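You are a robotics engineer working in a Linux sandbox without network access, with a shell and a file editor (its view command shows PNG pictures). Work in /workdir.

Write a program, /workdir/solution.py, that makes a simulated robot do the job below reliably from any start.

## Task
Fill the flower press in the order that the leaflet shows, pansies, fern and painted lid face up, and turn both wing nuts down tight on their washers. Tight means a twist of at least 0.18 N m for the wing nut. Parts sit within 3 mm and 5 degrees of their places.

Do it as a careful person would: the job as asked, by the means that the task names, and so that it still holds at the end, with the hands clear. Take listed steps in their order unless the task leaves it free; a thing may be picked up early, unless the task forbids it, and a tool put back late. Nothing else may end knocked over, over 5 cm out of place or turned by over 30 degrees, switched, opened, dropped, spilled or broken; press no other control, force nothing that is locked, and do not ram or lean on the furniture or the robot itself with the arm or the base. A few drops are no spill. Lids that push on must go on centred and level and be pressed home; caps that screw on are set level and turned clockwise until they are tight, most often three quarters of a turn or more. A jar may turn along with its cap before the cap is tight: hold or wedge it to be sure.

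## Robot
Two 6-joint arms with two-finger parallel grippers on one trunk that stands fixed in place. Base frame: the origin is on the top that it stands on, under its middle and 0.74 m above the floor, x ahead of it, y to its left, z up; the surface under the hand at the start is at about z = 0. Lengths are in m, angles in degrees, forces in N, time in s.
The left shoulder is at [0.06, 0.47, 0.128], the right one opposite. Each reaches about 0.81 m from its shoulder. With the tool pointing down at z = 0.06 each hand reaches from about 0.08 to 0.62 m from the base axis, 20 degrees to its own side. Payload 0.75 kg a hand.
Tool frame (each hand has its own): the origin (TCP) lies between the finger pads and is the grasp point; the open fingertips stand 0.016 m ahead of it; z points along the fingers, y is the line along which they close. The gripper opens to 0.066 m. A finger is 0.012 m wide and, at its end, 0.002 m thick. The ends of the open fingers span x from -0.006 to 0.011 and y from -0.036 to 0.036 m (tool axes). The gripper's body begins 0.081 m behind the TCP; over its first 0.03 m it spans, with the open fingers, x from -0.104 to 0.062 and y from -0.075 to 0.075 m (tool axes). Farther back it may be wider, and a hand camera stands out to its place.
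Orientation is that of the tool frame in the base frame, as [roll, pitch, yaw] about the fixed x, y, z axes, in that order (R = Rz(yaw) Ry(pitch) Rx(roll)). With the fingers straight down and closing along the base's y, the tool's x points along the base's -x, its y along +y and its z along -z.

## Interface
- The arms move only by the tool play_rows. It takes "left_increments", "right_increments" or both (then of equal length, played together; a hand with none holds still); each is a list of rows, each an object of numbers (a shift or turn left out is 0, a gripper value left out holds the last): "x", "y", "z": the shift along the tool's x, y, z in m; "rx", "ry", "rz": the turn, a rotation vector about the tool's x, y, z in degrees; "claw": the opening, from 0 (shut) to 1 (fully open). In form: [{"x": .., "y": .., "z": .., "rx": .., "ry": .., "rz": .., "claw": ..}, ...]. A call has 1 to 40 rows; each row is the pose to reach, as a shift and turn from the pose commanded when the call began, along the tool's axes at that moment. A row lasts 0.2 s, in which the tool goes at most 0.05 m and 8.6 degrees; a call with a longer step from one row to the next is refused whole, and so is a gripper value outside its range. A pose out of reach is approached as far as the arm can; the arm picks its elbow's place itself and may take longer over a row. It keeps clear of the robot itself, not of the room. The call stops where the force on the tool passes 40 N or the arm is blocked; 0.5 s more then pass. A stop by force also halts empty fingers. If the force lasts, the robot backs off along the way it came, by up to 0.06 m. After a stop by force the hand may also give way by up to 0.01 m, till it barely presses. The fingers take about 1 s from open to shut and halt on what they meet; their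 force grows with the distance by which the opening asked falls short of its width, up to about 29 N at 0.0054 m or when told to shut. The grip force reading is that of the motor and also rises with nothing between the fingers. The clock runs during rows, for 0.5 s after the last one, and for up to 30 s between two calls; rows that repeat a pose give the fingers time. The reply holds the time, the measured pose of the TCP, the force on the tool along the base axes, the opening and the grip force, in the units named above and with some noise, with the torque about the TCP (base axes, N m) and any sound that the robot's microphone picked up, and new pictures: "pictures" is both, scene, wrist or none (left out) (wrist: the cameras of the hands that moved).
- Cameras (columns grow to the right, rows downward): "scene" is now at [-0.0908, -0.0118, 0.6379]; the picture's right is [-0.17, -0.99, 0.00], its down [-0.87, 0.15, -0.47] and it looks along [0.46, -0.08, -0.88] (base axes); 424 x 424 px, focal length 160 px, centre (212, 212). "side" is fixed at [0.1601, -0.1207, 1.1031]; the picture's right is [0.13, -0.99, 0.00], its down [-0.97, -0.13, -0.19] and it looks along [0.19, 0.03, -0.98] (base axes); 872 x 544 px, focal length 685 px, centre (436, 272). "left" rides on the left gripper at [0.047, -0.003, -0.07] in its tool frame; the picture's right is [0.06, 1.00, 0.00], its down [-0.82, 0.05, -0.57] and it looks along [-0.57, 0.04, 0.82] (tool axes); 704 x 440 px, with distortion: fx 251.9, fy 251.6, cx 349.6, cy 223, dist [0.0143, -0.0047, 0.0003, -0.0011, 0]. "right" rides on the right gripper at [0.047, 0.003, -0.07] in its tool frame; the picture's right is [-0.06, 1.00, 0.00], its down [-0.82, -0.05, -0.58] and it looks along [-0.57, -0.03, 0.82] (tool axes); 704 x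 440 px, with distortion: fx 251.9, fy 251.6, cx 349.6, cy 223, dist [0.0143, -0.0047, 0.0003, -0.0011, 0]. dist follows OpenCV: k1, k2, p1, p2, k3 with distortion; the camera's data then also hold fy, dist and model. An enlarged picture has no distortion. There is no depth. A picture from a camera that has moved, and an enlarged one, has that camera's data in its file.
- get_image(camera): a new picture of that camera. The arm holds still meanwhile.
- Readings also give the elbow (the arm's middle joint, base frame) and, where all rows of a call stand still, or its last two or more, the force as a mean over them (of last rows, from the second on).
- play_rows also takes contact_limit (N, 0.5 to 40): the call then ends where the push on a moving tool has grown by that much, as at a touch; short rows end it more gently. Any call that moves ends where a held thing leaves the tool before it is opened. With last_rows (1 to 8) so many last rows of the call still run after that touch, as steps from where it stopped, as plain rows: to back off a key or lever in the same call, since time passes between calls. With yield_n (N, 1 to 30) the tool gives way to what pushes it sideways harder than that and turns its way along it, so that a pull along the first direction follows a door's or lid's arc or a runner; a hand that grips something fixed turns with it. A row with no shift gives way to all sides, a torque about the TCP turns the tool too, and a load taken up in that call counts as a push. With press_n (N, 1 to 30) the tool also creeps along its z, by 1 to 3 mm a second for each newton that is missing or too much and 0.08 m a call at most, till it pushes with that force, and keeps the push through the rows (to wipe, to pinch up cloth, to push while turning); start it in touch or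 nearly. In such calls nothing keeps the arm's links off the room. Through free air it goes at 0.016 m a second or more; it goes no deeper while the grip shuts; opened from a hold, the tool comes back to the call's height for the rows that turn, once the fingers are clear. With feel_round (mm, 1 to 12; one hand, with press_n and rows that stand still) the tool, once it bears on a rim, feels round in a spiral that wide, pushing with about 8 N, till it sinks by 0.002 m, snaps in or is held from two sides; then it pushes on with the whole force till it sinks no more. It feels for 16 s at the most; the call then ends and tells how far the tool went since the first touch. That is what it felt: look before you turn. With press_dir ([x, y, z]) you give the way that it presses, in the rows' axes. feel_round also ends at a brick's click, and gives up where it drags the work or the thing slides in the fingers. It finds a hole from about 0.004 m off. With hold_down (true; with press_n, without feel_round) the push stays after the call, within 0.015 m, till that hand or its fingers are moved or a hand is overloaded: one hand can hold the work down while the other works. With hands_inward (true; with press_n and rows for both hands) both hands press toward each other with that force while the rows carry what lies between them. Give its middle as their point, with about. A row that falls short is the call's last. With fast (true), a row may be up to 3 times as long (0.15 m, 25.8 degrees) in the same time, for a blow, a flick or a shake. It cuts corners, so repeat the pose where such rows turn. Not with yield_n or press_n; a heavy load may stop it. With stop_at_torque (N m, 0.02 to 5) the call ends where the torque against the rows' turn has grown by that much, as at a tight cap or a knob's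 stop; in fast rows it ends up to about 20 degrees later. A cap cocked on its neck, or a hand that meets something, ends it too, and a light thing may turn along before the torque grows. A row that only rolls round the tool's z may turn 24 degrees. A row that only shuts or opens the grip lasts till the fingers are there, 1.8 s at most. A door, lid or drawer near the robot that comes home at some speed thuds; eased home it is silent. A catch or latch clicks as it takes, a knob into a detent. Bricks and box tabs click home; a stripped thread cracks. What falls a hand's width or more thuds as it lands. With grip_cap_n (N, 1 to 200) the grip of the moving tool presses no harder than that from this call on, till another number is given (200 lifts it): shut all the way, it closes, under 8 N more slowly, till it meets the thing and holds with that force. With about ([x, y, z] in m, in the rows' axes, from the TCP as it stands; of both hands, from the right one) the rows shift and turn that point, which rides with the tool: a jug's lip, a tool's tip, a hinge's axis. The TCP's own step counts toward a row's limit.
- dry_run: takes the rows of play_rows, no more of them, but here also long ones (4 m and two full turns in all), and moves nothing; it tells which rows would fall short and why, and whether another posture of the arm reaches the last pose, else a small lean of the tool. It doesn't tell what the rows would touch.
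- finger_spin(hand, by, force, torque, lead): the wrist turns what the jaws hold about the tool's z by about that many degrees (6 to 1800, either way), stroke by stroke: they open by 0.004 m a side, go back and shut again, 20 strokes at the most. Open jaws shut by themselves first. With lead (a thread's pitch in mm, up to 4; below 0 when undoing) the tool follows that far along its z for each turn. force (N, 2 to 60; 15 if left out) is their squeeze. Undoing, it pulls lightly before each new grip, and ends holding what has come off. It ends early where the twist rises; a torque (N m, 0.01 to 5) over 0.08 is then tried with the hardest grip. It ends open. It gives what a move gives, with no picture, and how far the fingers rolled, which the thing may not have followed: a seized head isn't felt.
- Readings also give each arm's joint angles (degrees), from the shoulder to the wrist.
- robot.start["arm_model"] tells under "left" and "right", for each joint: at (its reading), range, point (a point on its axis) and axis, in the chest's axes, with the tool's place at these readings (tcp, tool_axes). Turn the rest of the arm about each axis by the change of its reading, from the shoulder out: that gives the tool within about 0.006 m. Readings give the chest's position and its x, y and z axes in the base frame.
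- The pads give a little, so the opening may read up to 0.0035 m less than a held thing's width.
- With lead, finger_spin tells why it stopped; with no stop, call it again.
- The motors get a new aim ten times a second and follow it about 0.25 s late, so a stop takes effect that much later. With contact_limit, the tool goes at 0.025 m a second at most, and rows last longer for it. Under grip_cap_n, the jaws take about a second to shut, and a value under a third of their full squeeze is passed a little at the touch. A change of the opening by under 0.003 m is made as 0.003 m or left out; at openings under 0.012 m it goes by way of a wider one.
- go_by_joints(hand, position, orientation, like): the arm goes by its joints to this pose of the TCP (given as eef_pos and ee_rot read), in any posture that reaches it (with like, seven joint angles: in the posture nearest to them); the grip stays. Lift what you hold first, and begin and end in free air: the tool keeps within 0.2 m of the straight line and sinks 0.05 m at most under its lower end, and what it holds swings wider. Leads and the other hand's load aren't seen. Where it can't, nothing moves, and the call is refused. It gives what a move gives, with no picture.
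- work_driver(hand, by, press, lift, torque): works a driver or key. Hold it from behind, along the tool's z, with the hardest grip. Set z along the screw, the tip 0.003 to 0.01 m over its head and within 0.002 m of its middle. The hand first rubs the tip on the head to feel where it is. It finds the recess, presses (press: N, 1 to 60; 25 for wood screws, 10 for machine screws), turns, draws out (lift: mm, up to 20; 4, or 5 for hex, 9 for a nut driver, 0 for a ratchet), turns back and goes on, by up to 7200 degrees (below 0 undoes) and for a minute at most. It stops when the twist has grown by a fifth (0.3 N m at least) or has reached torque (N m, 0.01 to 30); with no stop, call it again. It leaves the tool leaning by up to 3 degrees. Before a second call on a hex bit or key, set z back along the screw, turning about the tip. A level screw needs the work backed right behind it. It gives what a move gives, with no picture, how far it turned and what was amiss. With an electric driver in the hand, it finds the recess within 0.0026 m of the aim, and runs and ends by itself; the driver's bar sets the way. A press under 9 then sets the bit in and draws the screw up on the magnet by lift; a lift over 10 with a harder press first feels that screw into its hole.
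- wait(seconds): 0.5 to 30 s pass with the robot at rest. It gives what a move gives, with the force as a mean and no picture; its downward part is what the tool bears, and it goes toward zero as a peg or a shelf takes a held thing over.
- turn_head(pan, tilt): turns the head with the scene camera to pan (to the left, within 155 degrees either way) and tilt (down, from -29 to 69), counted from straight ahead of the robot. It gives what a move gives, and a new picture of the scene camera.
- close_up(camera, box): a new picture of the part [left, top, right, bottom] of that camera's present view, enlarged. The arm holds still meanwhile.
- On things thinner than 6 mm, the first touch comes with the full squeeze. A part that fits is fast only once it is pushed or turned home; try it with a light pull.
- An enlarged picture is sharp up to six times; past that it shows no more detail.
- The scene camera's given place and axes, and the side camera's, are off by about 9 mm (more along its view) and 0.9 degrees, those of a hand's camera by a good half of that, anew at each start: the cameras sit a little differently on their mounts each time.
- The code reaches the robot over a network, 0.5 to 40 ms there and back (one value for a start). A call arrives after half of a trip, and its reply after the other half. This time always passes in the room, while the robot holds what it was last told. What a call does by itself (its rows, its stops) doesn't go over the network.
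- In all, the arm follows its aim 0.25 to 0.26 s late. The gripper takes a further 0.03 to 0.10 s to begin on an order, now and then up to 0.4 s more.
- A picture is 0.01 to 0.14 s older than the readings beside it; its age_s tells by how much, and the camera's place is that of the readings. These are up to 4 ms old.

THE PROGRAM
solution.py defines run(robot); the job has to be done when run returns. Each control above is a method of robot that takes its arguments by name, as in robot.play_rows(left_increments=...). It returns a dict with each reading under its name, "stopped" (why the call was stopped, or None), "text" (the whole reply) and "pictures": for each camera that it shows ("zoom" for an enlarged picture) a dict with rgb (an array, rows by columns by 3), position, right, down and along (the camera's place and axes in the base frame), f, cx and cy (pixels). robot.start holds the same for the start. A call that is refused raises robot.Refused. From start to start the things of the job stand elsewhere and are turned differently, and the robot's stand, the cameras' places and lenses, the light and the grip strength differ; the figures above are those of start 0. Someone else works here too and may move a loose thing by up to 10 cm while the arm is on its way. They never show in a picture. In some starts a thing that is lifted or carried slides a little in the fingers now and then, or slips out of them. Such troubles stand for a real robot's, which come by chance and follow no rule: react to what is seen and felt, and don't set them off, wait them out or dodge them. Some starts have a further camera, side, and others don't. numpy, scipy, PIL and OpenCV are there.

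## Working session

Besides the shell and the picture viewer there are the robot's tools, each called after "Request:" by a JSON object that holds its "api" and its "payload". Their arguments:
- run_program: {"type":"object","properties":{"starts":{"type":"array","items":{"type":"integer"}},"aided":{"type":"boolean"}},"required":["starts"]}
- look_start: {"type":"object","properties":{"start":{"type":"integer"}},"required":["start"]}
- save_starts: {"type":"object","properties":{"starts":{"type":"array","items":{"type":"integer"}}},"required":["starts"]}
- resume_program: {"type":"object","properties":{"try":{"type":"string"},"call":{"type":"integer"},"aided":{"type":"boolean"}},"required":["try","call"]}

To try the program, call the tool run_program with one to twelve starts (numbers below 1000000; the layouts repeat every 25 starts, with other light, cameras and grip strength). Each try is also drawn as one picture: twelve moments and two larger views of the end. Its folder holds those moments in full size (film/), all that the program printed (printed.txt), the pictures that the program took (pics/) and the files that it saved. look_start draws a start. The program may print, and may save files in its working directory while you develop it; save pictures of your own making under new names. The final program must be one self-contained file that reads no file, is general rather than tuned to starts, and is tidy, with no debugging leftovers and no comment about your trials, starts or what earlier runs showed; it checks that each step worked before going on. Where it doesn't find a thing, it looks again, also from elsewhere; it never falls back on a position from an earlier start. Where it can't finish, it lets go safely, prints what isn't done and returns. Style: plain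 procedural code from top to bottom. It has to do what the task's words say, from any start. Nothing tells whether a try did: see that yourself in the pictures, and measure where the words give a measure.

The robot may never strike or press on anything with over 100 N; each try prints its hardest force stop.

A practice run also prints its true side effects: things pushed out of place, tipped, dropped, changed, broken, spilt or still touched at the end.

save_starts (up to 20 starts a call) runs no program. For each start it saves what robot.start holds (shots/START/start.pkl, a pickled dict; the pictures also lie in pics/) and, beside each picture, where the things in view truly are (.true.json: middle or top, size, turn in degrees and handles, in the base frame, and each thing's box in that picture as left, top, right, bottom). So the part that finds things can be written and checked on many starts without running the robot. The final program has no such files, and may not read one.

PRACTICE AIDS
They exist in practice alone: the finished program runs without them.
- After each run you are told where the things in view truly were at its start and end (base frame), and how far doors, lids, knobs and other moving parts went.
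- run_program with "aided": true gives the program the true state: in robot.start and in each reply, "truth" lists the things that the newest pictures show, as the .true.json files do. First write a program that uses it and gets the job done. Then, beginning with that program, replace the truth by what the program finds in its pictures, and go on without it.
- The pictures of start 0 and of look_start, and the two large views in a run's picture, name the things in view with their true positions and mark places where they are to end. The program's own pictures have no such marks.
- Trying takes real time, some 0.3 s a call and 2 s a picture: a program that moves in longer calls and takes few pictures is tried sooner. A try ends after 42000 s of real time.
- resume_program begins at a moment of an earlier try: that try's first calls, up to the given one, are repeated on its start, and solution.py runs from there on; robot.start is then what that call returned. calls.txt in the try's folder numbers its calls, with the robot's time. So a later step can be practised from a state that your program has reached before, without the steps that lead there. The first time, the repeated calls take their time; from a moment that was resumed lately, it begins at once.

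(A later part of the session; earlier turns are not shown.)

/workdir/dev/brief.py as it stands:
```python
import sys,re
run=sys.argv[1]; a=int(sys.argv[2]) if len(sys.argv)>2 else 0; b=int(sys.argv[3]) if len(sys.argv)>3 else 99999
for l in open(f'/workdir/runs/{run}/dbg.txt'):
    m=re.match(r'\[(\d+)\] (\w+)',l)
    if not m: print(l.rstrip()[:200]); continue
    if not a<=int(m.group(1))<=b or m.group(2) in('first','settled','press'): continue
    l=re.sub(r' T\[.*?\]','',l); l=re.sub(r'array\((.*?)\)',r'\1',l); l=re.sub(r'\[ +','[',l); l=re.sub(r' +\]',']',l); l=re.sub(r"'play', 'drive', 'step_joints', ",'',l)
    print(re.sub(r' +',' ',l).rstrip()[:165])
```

```bash
cd /workdir && wc -l src/*.py && python3 dev/brief.py 035_start15 560 700
```

```text
  601 src/p1_core.py
  331 src/p2_vision.py
  399 src/p3_hands.py
  407 src/p4_task.py
 1738 total
[563] seated washer 0.92 0.93 [0.4 0. -0.1] [0. 0.] | [-143.5 12.4 71.] y180 t0
[564] MARK next: put on the left wing nut t=995 cpu=106
[569] located nut [('0.79', [-130.9, 311.3]), ('0.77', [-133.2, -130.4])]
[573] closer nut 0.79 [-130.3 311.6 22.9] tilt 0 roll 0 | [-130.6 311.4 23.] y111 t0
[578] closer nut 0.86 [-130.1 311.6 22.9] tilt 0 roll 0 | [-130.6 311.4 23.] y111 t0
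[583] gripped l p[-130.1 312.7 34.7] yaw20.7 z[0.2 0.3] gap35.0 gf13.0 F[3.2 -2.3 -0.5] miss [0. 1.1 0.7] merit 0
[587] hold 0.91 moved 1.7 [0.2 -0.3 23.1] z [-0.3 0.] at [-143.3 258.1 100.5] tilt [-0.2 -0.5] | [-142.8 258.4 111.] y-0 t5
[587] body 0.88 [-143.2 89.9 13.] 89.9 | [-144.2 91.5 50.] y90 t0
[587] studs 0.82 [-143.7 92.1 13.] 89.9
[590] hold 0.88 moved 0.1 [0.2 -0.3 23.2] z [-0.3 0.] at [-145. 171.8 100.5] tilt [0.3 -0.5] | [-145. 171.5 112.] y-0 t5
[592] over l p[-143.1 171.2 117.8] yaw-89.9 z[0.5 -1.1] gap34.7 gf12.9 F[2.6 -6.2 0.2] [-143.1 170.9 94.6] -87.7
[593] SETBACK the nut is no longer between the fingers
[606] seated nut 0.06 0.03 [0. -0.1 5.6] [-0. 0.] | [-207.9 219.6 6.] y81 t118
[606] SETBACK the nut is not seen in its place on the press
[615] located nut [('0.76', [-133.3, -130.6])]
[619] closer nut 0.82 [-132.8 -127.6 22.9] tilt 0 roll 0 | [-132.9 -127.6 23.] y107 t0
[624] closer nut 0.86 [-132.9 -127.5 22.9] tilt 0 roll 0 | [-132.9 -127.6 23.] y107 t0
[627] gripped r p[-132.4 -128.4 34.3] yaw16.8 z[-0.1 -0.2] gap33.3 gf10.2 F[-1. -0.3 0.6] miss [0.5 -0.9 0.3] merit 0
[630] hold 0.93 moved 2.1 [0.5 0.3 19.2] z [0.1 0.] at [-131.7 -126. 44.8] tilt [-0.4 -0.4] | [-131.8 -126.6 55.] y106 t1
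[635] down r p[-4.9 106.6 32.2] yaw-89.3 z[-0. 0.1] gap33.0 gf13.0 F[2.4 4.8 4.3]
[638] MARK next: put on the left wing nut t=1146 cpu=144
[643] located nut [('0.63', [-4.1, 105.6]), ('0.58', [-80.7, 87.3])]
[647] closer nut 0.80 [-4.9 107.2 22.9] tilt 0 roll 0 | [-5.2 107.1 23.] y1 t0
[652] closer nut 0.85 [-5. 107.3 22.9] tilt 0 roll 0 | [-5.2 107.1 23.] y1 t0
[660] gripped l p[-3.6 105.2 34.2] yaw90.8 z[-0.2 -0.4] gap34.0 gf11.5 F[-5.5 6.9 -0.8] miss [1.4 -2.2 0.2] merit 0
[665] hold 0.95 moved 4.0 [-2.1 0.1 17.2] z [0.4 -0.] at [-143.1 257.6 112.6] tilt [-0.6 1.3] | [-142.8 257.4 123.] y180 t1
[665] body 0.94 [-142.8 92.1 13.] 90.0 | [-144.2 91.5 50.] y90 t0
[665] studs 0.75 [-143.1 95.5 13.] 90.0
[668] hold 0.94 moved 0.5 [-2.2 0.2 17.6] z [0.4 -0.] at [-145. 176.6 102.9] tilt [0.1 0.4] | [-145. 176.5 114.] y-179 t1
[671] over l p[-142.6 177.2 110.1] yaw-89.9 z[0.5 -0.7] gap32.6 gf13.0 F[-2.1 3. -2.3] [-142.3 174.7 92.5] -89.7
[672] SETBACK the nut is no longer between the fingers
[685] seated nut 0.08 0.02 [-0.1 0.3 0.9] [-0. 0.] | [-134.9 215.4 20.] y163 t90
[685] SETBACK the nut is not seen in its place on the press
[694] located nut [('0.85', [-135.8, 215.1]), ('0.58', [-113.7, 210.2])]
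[694] SETBACK neither hand can grip the nut where it lies
[700] located nut [('0.85', [-135.9, 215.1]), ('0.63', [-115.3, 208.7]), ('0.59', [-80.7, 87.3])]
[700] SETBACK neither hand can grip the nut where it lies
```

```bash
cd /workdir && cat src/p4_task.py
```

```text
# ---------------------------------------------------------------- the work place

def work_place(w):
    """Where the press is to stand: along the near edge of the board, between the two arms."""
    return dict(w["press"], p=np.array([-0.145, -w["board"][0][1], MAT]), R=rot_z(np.pi / 2))


def find_press(w):
    """Place the press, with its x axis toward the stud of the left arm."""
    press = w["press"]
    found = in_view(w, press["kind"], w["views"])
    unsure, w["press in doubt"] = "p" not in press or w["press in doubt"], False
    if unsure and not found:
        found = locate(w, press["kind"])
    if found:
        seen = dict(press, p=np.r_[found[0]["p"][:2], MAT], R=rot_z(heading(found[0]["R"][:, 0]) % np.pi))
        if unsure or norm(spine(seen) - spine(press)).max() > 0.008:
            press.update(seen)
    #D say('press', ['%.2f' % t['score'] for t in found], press['p'] * 1000, '%.1f' % (heading(press['R'][:, 0]) / RAD), trs(w, 'base'))


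def is_at_work_place(w):
    press, goal = w["press"], work_place(w)
    ends = [on_press(w, STUD * side, MAT) - goal["p"] - goal["R"] @ [STUD * side, 0, 0] for side in (1, -1)]
    reach = [ease(w, arm, on_press(w, STUD * arm["side"], STUD_TIP + 0.04), tool_down(0)) for arm in w["arms"]]
    return norm(np.array(ends)).max() < 0.03 and min(reach) > 2 * RAD and abs(press["p"][0]) < BOARD[0] - 0.025


def is_in_the_way(w, thing):
    return apart(thing, work_place(w)) < PARTS[thing["kind"]]["width"] / 2 + (0.055 if thing["kind"] == "nut" else 0.036)


def shift_part(w, thing, taker=None):
    """Move a part out of the work place and toward the arm that is to take it; a nut is stood up on the way."""
    arm = taker if taker and best_grip(w, taker, thing)["merit"] > 0.35 else best_arm(w, thing)
    taker, goal = taker or arm, work_place(w)
    take(w, arm, thing)
    rise(w, arm, 0.06)
    measure_hold(w, arm, see(w, arm))
    near = goal["p"] + [0.015, 0.22 * taker["side"], 0] if thing["kind"] == "nut" else thing["p"]
    set_aside(w, arm, near, taker, goal if arm is taker else None)


def is_ready_for(w, arm, thing):
    return not is_lying(thing) and best_grip(w, arm, thing)["merit"] > 0.2


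def ready_a_nut(w):
    """Stand one more nut up beside the work place, on the side of the arm that will need it. Gives whether one needed that."""
    takers = [arm for arm in w["arms"] if "nut" not in w["fitted"][arm["side"]]]
    nuts = sorted(in_view(w, "nut", w["views"])[:len(takers)], key=lambda nut: -nut["p"][1])
    #D say('nuts', [('%.2f' % t['score'], middle_of(t)[:2] * 1000, round(tilt_of(t['R']) / RAD)) for t in nuts])
    if len(nuts) < len(takers):
        takers = [max(takers, key=lambda arm: best_grip(w, arm, nut)["merit"]) for nut in nuts]
    waiting = [(nut, arm) for nut, arm in zip(nuts, takers)
               if is_in_the_way(w, nut) or (not is_ready_for(w, arm, nut) and ease_of_taking(w, nut) > 0.35)]
    if waiting:
        shift_part(w, *max(waiting, key=lambda pair: best_grip(w, pair[1], pair[0])["merit"]))
    return bool(waiting)


def move_press(w):
    """Clear the work place and stand the press there."""
    if ready_a_nut(w):
        return
    goal = work_place(w)
    if sample(w["maps"]["room"], (spine(goal)[None, :, :2] - w["maps"]["cells"][0, 0, :2]) / 0.003).min() < 0.03:
        for kind in dict.fromkeys(LEAFLET + ["washer"]):
            for thing in in_view(w, kind, w["views"]):
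                if is_in_the_way(w, thing):
                    return shift_part(w, thing)
    arm = best_arm(w, w["press"])
    w["press in doubt"] = True
    take(w, arm, w["press"])
    lift_clear(w, arm)
    measure_hold(w, arm, see(w, arm))
    options = [tool_pose(arm, goal["p"], goal["R"] @ rot_z(yaw)) for yaw in (0, np.pi)]
    if any(w["fitted"].values()):
        options = [min(options, key=lambda pose: norm(turn_vector(pose[1] @ hand_pose(w, arm)[1].T)))]
    set_down(w, arm, *max(options, key=lambda pose: ease(w, arm, *pose)))
    w["press"] = goal


# ---------------------------------------------------------------- onto the studs

def along_press(w, arm):
    """Tool axes that point down, with the camera looking toward the other arm's end of the press."""
    return w["press"]["R"] @ tool_down(np.pi * (arm["side"] > 0))


def seat_of(w, arm, kind):
    """Where a part comes to rest on the press."""
    return on_press(w, 0 if is_plate(kind) else STUD * arm["side"], stack_top(w) + PARTS["washer"]["height"] * (kind == "nut"))


def view_press(w, arm, kind):
    """A picture of the press from above the seat of a part."""
    travel(w, arm, on_press(w, arm["side"] * (OFF_MIDDLE if is_plate(kind) else STUD + 0.02), 0), along_press(w, arm))
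    return see(w, arm)


def measure_press(w, arm, view):
    """Place the press by its body, and then exactly by those studs that are to take a part."""
    press = w["press"]
    if arm["held"]:
        view = without(view, placed_solids(arm["held"]["kind"], *held_pose(w, arm)))
    fits = [fit_outline(view, press["kind"], guess, press["R"], freedom(x=0.004, yaw=3), 0.004) for guess in around(press["p"], 0.005)]
    p, R, share = max(fits, key=lambda fit: fit[2])
    #D say('body %.2f' % share, p * 1000, '%.1f' % (heading(R[:, 0]) / RAD), trs(w, 'base'))
    if arm["held"] and share > 0.5:
        # A stud's tip can mislead against a pale sheet, so fits near the place that it last had are preferred.
        free, known = freedom(x=0.002, yaw=press["kind"] != FILLED), p if press["kind"] == "base" else press["p"]
        if press["kind"] == FILLED:
            view = without(view, [p + disc(0.02, (0.05, 0.09), -STUD * arm["side"]) @ R.T])
        fits = [fit_outline(view, "studs", guess, R, free, 0.0015) for guess in p + block(np.linspace(-0.004, 0.004, 5), (-0.002, 0, 0.002), [0]) @ R.T]
        p, R, _ = max(fits, key=lambda fit: fit[2] - 35 * min(norm(fit[0] - known), 0.0025) * (press["kind"] != FILLED))
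        p, R, share = fit_outline(view, "studs", p, R, free, 0.001)
        #D say('studs %.2f' % share, p * 1000, '%.1f' % (heading(R[:, 0]) / RAD))
    if share < 0.42:
        w["press in doubt"] = True
        raise Setback("the hand's camera does not show the press where it was")
    press.update(p=p, R=R)


def over_studs(w, arm, height):
    """The pose of the tool that has the held part in line with the studs, with its underside at that height."""
    held, R = arm["held"], along_press(w, arm)
    p = np.r_[seat_of(w, arm, held["kind"])[:2], height]
    if not is_plate(held["kind"]):
        return p - R @ held["p"], R
    return max((tool_pose(arm, p, w["press"]["R"] @ rot_z(yaw)) for yaw in (0, np.pi)), key=lambda pose: pose[1][:, 0] @ R[:, 0])


def bring_over(w, arm):
    """Carry the held part to where the studs show beside it, look, and then line it up just above them."""
    kind = arm["held"]["kind"]
    p, R = over_studs(w, arm, STUD_TIP + 0.012)
    travel(w, arm, p + R @ dict(washer=[-0.03, 0, 0], nut=[0.085, 0, 0]).get(kind, [0.02, 0.047 * arm["side"], 0]), R)
    view = see(w, arm)
    measure_hold(w, arm, view)
    measure_press(w, arm, view)
    for _ in range(3):
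        travel(w, arm, *over_studs(w, arm, STUD_TIP))
        if measure_hold(w, arm, see(w, arm)) < 0.003:
            if not is_plate(kind) and abs(arm["held"]["R"][2, 2]) < np.cos(10 * RAD):
                raise Setback(f"the {kind} sits askew between the fingers")
            p, R = over_studs(w, arm, STUD_TIP - 0.001)
            if settle(w, arm, p, R, 0.007, within=0.0005, lever=0.08 * is_plate(kind), slant=(2.5 if kind == "washer" else 1.5) * RAD):
                #D say('over', hs(w, arm), held_pose(w, arm)[0] * 1000, '%.1f' % (heading(held_pose(w, arm)[1][:, 0]) / RAD))
                return
    raise Setback(f"the {kind} does not stay in line with the studs")


def thread_on(w, arm):
    """Pass the held part over the studs and let it go: a layer or washer at its seat, a nut once its thread has caught."""
    kind = arm["held"]["kind"]
    w["in doubt"] = (arm, kind)
    for _ in range(3):
        bring_over(w, arm)
        dip(w, arm, over_studs(w, arm, STUD_TIP - 0.007)[0][2])
        #D say('dipped', hs(w, arm), held_pose(w, arm)[0] * 1000, '%.1f' % (heading(held_pose(w, arm)[1][:, 0]) / RAD))
        if measure_hold(w, arm, see(w, arm)) < 0.0025 and held_pose(w, arm)[0][2] < STUD_TIP - 0.004:
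            if kind == "nut":
                roll(w, arm, min(130 * RAD, 170 * RAD - arm["q"][5]), step=8 * RAD, stop_at_torque=0.15)
            else:
                p, R = over_studs(w, arm, stack_top(w) + 0.003)
                move(w, arm, np.r_[p[:2], max(p[2], stack_top(w) + 0.001 + TIP)], R, speed=0.04, free=False)
                #D say('slid', hs(w, arm), held_pose(w, arm)[0] * 1000, '%.1f' % (heading(held_pose(w, arm)[1][:, 0]) / RAD))
            return let_go(w, arm)
    raise Setback(f"the {kind} does not go onto the studs")


def seated_pose(w, arm, kind, view):
    """The pose of a part that is seen on the studs, at or near its seat; None if it is not there."""
    seat, axes = seat_of(w, arm, kind), w["press"]["R"]
    if kind == "nut":
        guesses = [(seat + z * UP, rot_z(yaw * RAD)) for z in (0.0015, 0.0055) for yaw in range(0, 180, 15)]
        fits = [fit_outline(view, kind, p, R, freedom(0.002, 0.003, 0.5, 10), 0.003) for p, R in guesses]
    else:
        fits = [fit_outline(view, kind, seat, axes, freedom(0.003, 0.004, 2, 2) if is_plate(kind) else freedom(0.002, 0.001), 0.004)]
    p, R, share = max(fits, key=lambda fit: fit[2])
    filled = overlap(view, kind, p, R)
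    #D say('seated', kind, '%.2f %.2f' % (share, filled), (p - seat) * 1000, R[:2, 2] / RAD, trs(w, kind, near=seat))
    if share + filled > 0.9 and norm((p - seat)[:2]) < 0.004 and -0.002 < (p - seat)[2] < (0.011 if kind == "nut" else 0.002) and tilt_of(R) < 2 * RAD:
        return p, R
    return None


def check_fitting(w):
    """Look whether the part that was last brought to the press sits on it, and count it if it does."""
    arm, kind = w["in doubt"]
    seated = seated_pose(w, arm, kind, view_press(w, arm, kind))
    w["in doubt"] = None
    if not seated:
        raise Setback(f"the {kind} is not seen in its place on the press")
    if is_plate(kind):
        w["press"]["kind"] = STAGES[STAGES.index(w["press"]["kind"]) + 1]
    else:
        w["fitted"][arm["side"]].append(kind)


def add_layer(w):
    found = locate(w, LEAFLET[STAGES.index(w["press"]["kind"])])
    thing = max(found, key=lambda thing: thing["score"] + 0.5 * min(ease_of_taking(w, thing), 0.6))
    arm = best_arm(w, thing)
    take(w, arm, thing)
    thread_on(w, arm)
    check_fitting(w)


def add_to_stud(w, arm, kind):
    """Put a washer or a nut on the arm's stud, or first move it to where that arm can take it."""
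    found = locate(w, kind)[:sum(kind not in fitted for fitted in w["fitted"].values())]
    thing = max(found, key=lambda thing: arm["side"] * thing["p"][1])
    if not is_ready_for(w, arm, thing):
        return shift_part(w, thing, arm)
    take(w, arm, thing)
    thread_on(w, arm)
    check_fitting(w)


# ---------------------------------------------------------------- turning the nuts

# Height of the grasp point with the fingers beside the wings, and the twist to reach: well over the 0.18 N m asked for.
WING_HEIGHT = 0.0945
TWIST = 0.3


def hold_press(w, arm):
    """Grip the press by the arm's end of its base, leaning out of the other hand's way."""
    set_fingers(w, arm, OPENING)
    measure_press(w, arm, view_press(w, arm, "washer"))
    R = w["press"]["R"] @ tool_down(np.pi * (arm["side"] < 0), -20 * RAD)
    p = on_press(w, 0.075 * arm["side"], MAT + 0.008) - R @ PAD
    travel(w, arm, p, R)
    settle(w, arm, p + 0.06 * UP, R, 0, within=0.0015, tries=4)
    move(w, arm, p, R, speed=0.04)
    set_fingers(w, arm, 0, 20)
    #D say('holding', hs(w, arm))
    if abs(arm["gap"] - PARTS["base"]["width"]) > 0.004:
        raise Setback(f"the fingers shut to {arm['gap'] * 1000:.0f} mm, not on the press")


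def straddle_nut(w, arm):
    """Put the open fingers on both sides of the nut's wings. Gives its place and how far it is above its washer."""
    set_fingers(w, arm, 0.05)
    view = view_press(w, arm, "nut")
    measure_press(w, arm, view)
    seated = seated_pose(w, arm, "nut", view)
    if not seated:
        raise Setback("the nut is not seen on its stud")
    p, R = seated
    axes = [tool_down(heading(R[:, 1]) + yaw) for yaw in (0, np.pi)]
    R = min(axes, key=lambda A: wrap(joints_for(w, arm, p, A)[5] - 15 * RAD))
    goal = np.r_[p[:2], WING_HEIGHT] - R @ [0.001, 0, 0]
    travel(w, arm, goal, R)
    settle(w, arm, goal, R, 0, within=0.0008, lever=0)
    #D nutstate(w, arm, 'straddled')
    return goal, p[2] - seat_of(w, arm, "nut")[2]


def stay_at(w, arm, goal):
    """Rolling shakes the arm's joints free of their friction, and the hand may then creep; lead it back."""
    p, R = hand_pose(w, arm)
    if norm(goal - p) > 0.002:
        #D say('drifted', (goal - p) * 1000)
        settle(w, arm, goal, tool_down(heading(-R[:, 0])), 0, within=0.0015, lever=0, tries=3)


def run_down(w, arm, goal, height):
    """Push the wings round with half-shut fingers, half a turn a stroke, until the nut meets its washer."""
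    for _ in range(int(height / 0.0005) + 2):
        set_fingers(w, arm, 0.019)
        if roll(w, arm, 120 * RAD - arm["aim"][5], stop_at_torque=0.1):
            break
        set_fingers(w, arm, 0.048)
        roll(w, arm, -222 * RAD)
        stay_at(w, arm, goal)
    #D nutstate(w, arm, 'run down')


def twist_tight(w, arm, goal):
    """Grip the nut by its hub and turn it in small steps. Gives whether the twist, less the wrist's friction, got high enough."""
    def twist_after(angle):
        stopped = roll(w, arm, angle, step=5 * RAD, stop_at_torque=TWIST + 0.15)
        return stopped, arm["torque"][2]

    roll(w, arm, -9 * RAD)
    friction = np.mean([twist_after(3 * RAD)[1] for _ in range(3)])
    stay_at(w, arm, goal)
    set_fingers(w, arm, 0)
    #D nutstate(w, arm, 'hub friction %.2f' % friction)
    twists = [0]
    while arm["aim"][5] < 160 * RAD and abs(arm["gap"] - 2 * HUB) < 0.004:
        stopped, twist = twist_after(10 * RAD)
        twists.append(twist - friction)
        if stopped or min(twists[-2:]) > TWIST:
            #D nutstate(w, arm, 'twisted %s' % np.round(twists, 2).tolist())
            return not stopped or "torque" in stopped
    #D nutstate(w, arm, 'not tight %s' % np.round(twists, 2).tolist())
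    return False


def screw_down(w, arm):
    helper = next(other for other in w["arms"] if other is not arm)
    hold_press(w, helper)
    tight = False
    for _ in range(8):
        goal, height = straddle_nut(w, arm)
        if height > 0.001:
            run_down(w, arm, goal, height)
        else:
            tight = twist_tight(w, arm, goal)
        let_go(w, arm)
        fix_command(w, arm)
        if tight:
            break
    park(w, arm)
    let_go(w, helper)
    if not tight:
        raise Setback("the nut does not turn down tight")
    w["fitted"][arm["side"]].append("twist")


# ---------------------------------------------------------------- the job

def left_to_do(w):
    """The steps that remain, in their order, each with its words, its function and that function's further arguments."""
    steps = [(f"put on layer {n + 1} ({kind})", add_layer, ()) for n, kind in enumerate(LEAFLET)][STAGES.index(w["press"]["kind"]):]
    for arm in w["arms"]:
        if "washer" not in w["fitted"][arm["side"]]:
            steps.append((f"put on the {arm['name']} washer", add_to_stud, (arm, "washer")))
    for arm in w["arms"]:
        if "nut" not in w["fitted"][arm["side"]]:
            steps.append((f"put on the {arm['name']} wing nut", add_to_stud, (arm, "nut")))
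        if "twist" not in w["fitted"][arm["side"]]:
            steps.append((f"tighten the {arm['name']} wing nut", screw_down, (arm,)))
    if w["fitted"][1].count("twist") < 2:
        steps.append(("make sure that the left wing nut has stayed tight", screw_down, (w["arms"][0],)))
    return steps


def free_hands(w):
    """After a setback, put back what is held and draw both hands clear."""
    for arm in sorted(w["arms"], key=lambda arm: -hand_pose(w, arm)[0][2]):
        if arm["held"] and arm["gap"] > arm["held"]["gap"] - 0.004:
            try:
                lift_clear(w, arm)
                fix_command(w, arm)
                put_back(w, arm)
                w["in doubt"] = None
            except Setback as setback:
                print(f"Setback: {setback}.")
        let_go(w, arm)
        fix_command(w, arm)


def next_step(w):
    get_bearings(w)
    survey(w)
    find_press(w)
    if w["in doubt"]:
        check_fitting(w)
    elif not is_at_work_place(w):
        move_press(w)
    else:
        _, step, arguments = left_to_do(w)[0]
        step(w, *arguments)


def make_world(robot):
    """All that is known of the robot and the job, in one dictionary."""
    return {"robot": robot, "arms": [make_arm(robot.start, name) for name in ("left", "right")], "board": (np.zeros(3), np.eye(3)),
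            "press": dict(kind="base"), "fitted": {1: [], -1: []}, "in doubt": None, "press in doubt": False, "missed": []}


def do_job(w):
    shaken, idle = False, 0
    while left_to_do(w) and idle < 24:
        remaining = len(left_to_do(w))
        try:
            if shaken:
                free_hands(w)
            shaken = False
            next_step(w)
        except (Setback, w["robot"].Refused) as setback:
            print(f"Setback: {setback}.")
            #D say('SETBACK', setback); w['setbacks'] = w.get('setbacks', 0) + 1
            shaken = True
        idle = 0 if len(left_to_do(w)) < remaining else idle + 1
        #D if not shaken: mark(w, left_to_do(w)[0][0] if left_to_do(w) else 'end')
        #D if w.get('setbacks', 0) >= _MAXSET: break
    try:
        if shaken:
            free_hands(w)
        for arm in w["arms"]:
            park(w, arm)
    except (Setback, w["robot"].Refused) as setback:
        print(f"Setback: {setback}.")
    for words, _, _ in left_to_do(w):
        print(f"Not done: {words}.")


def run(robot):
    do_job(make_world(robot))
```

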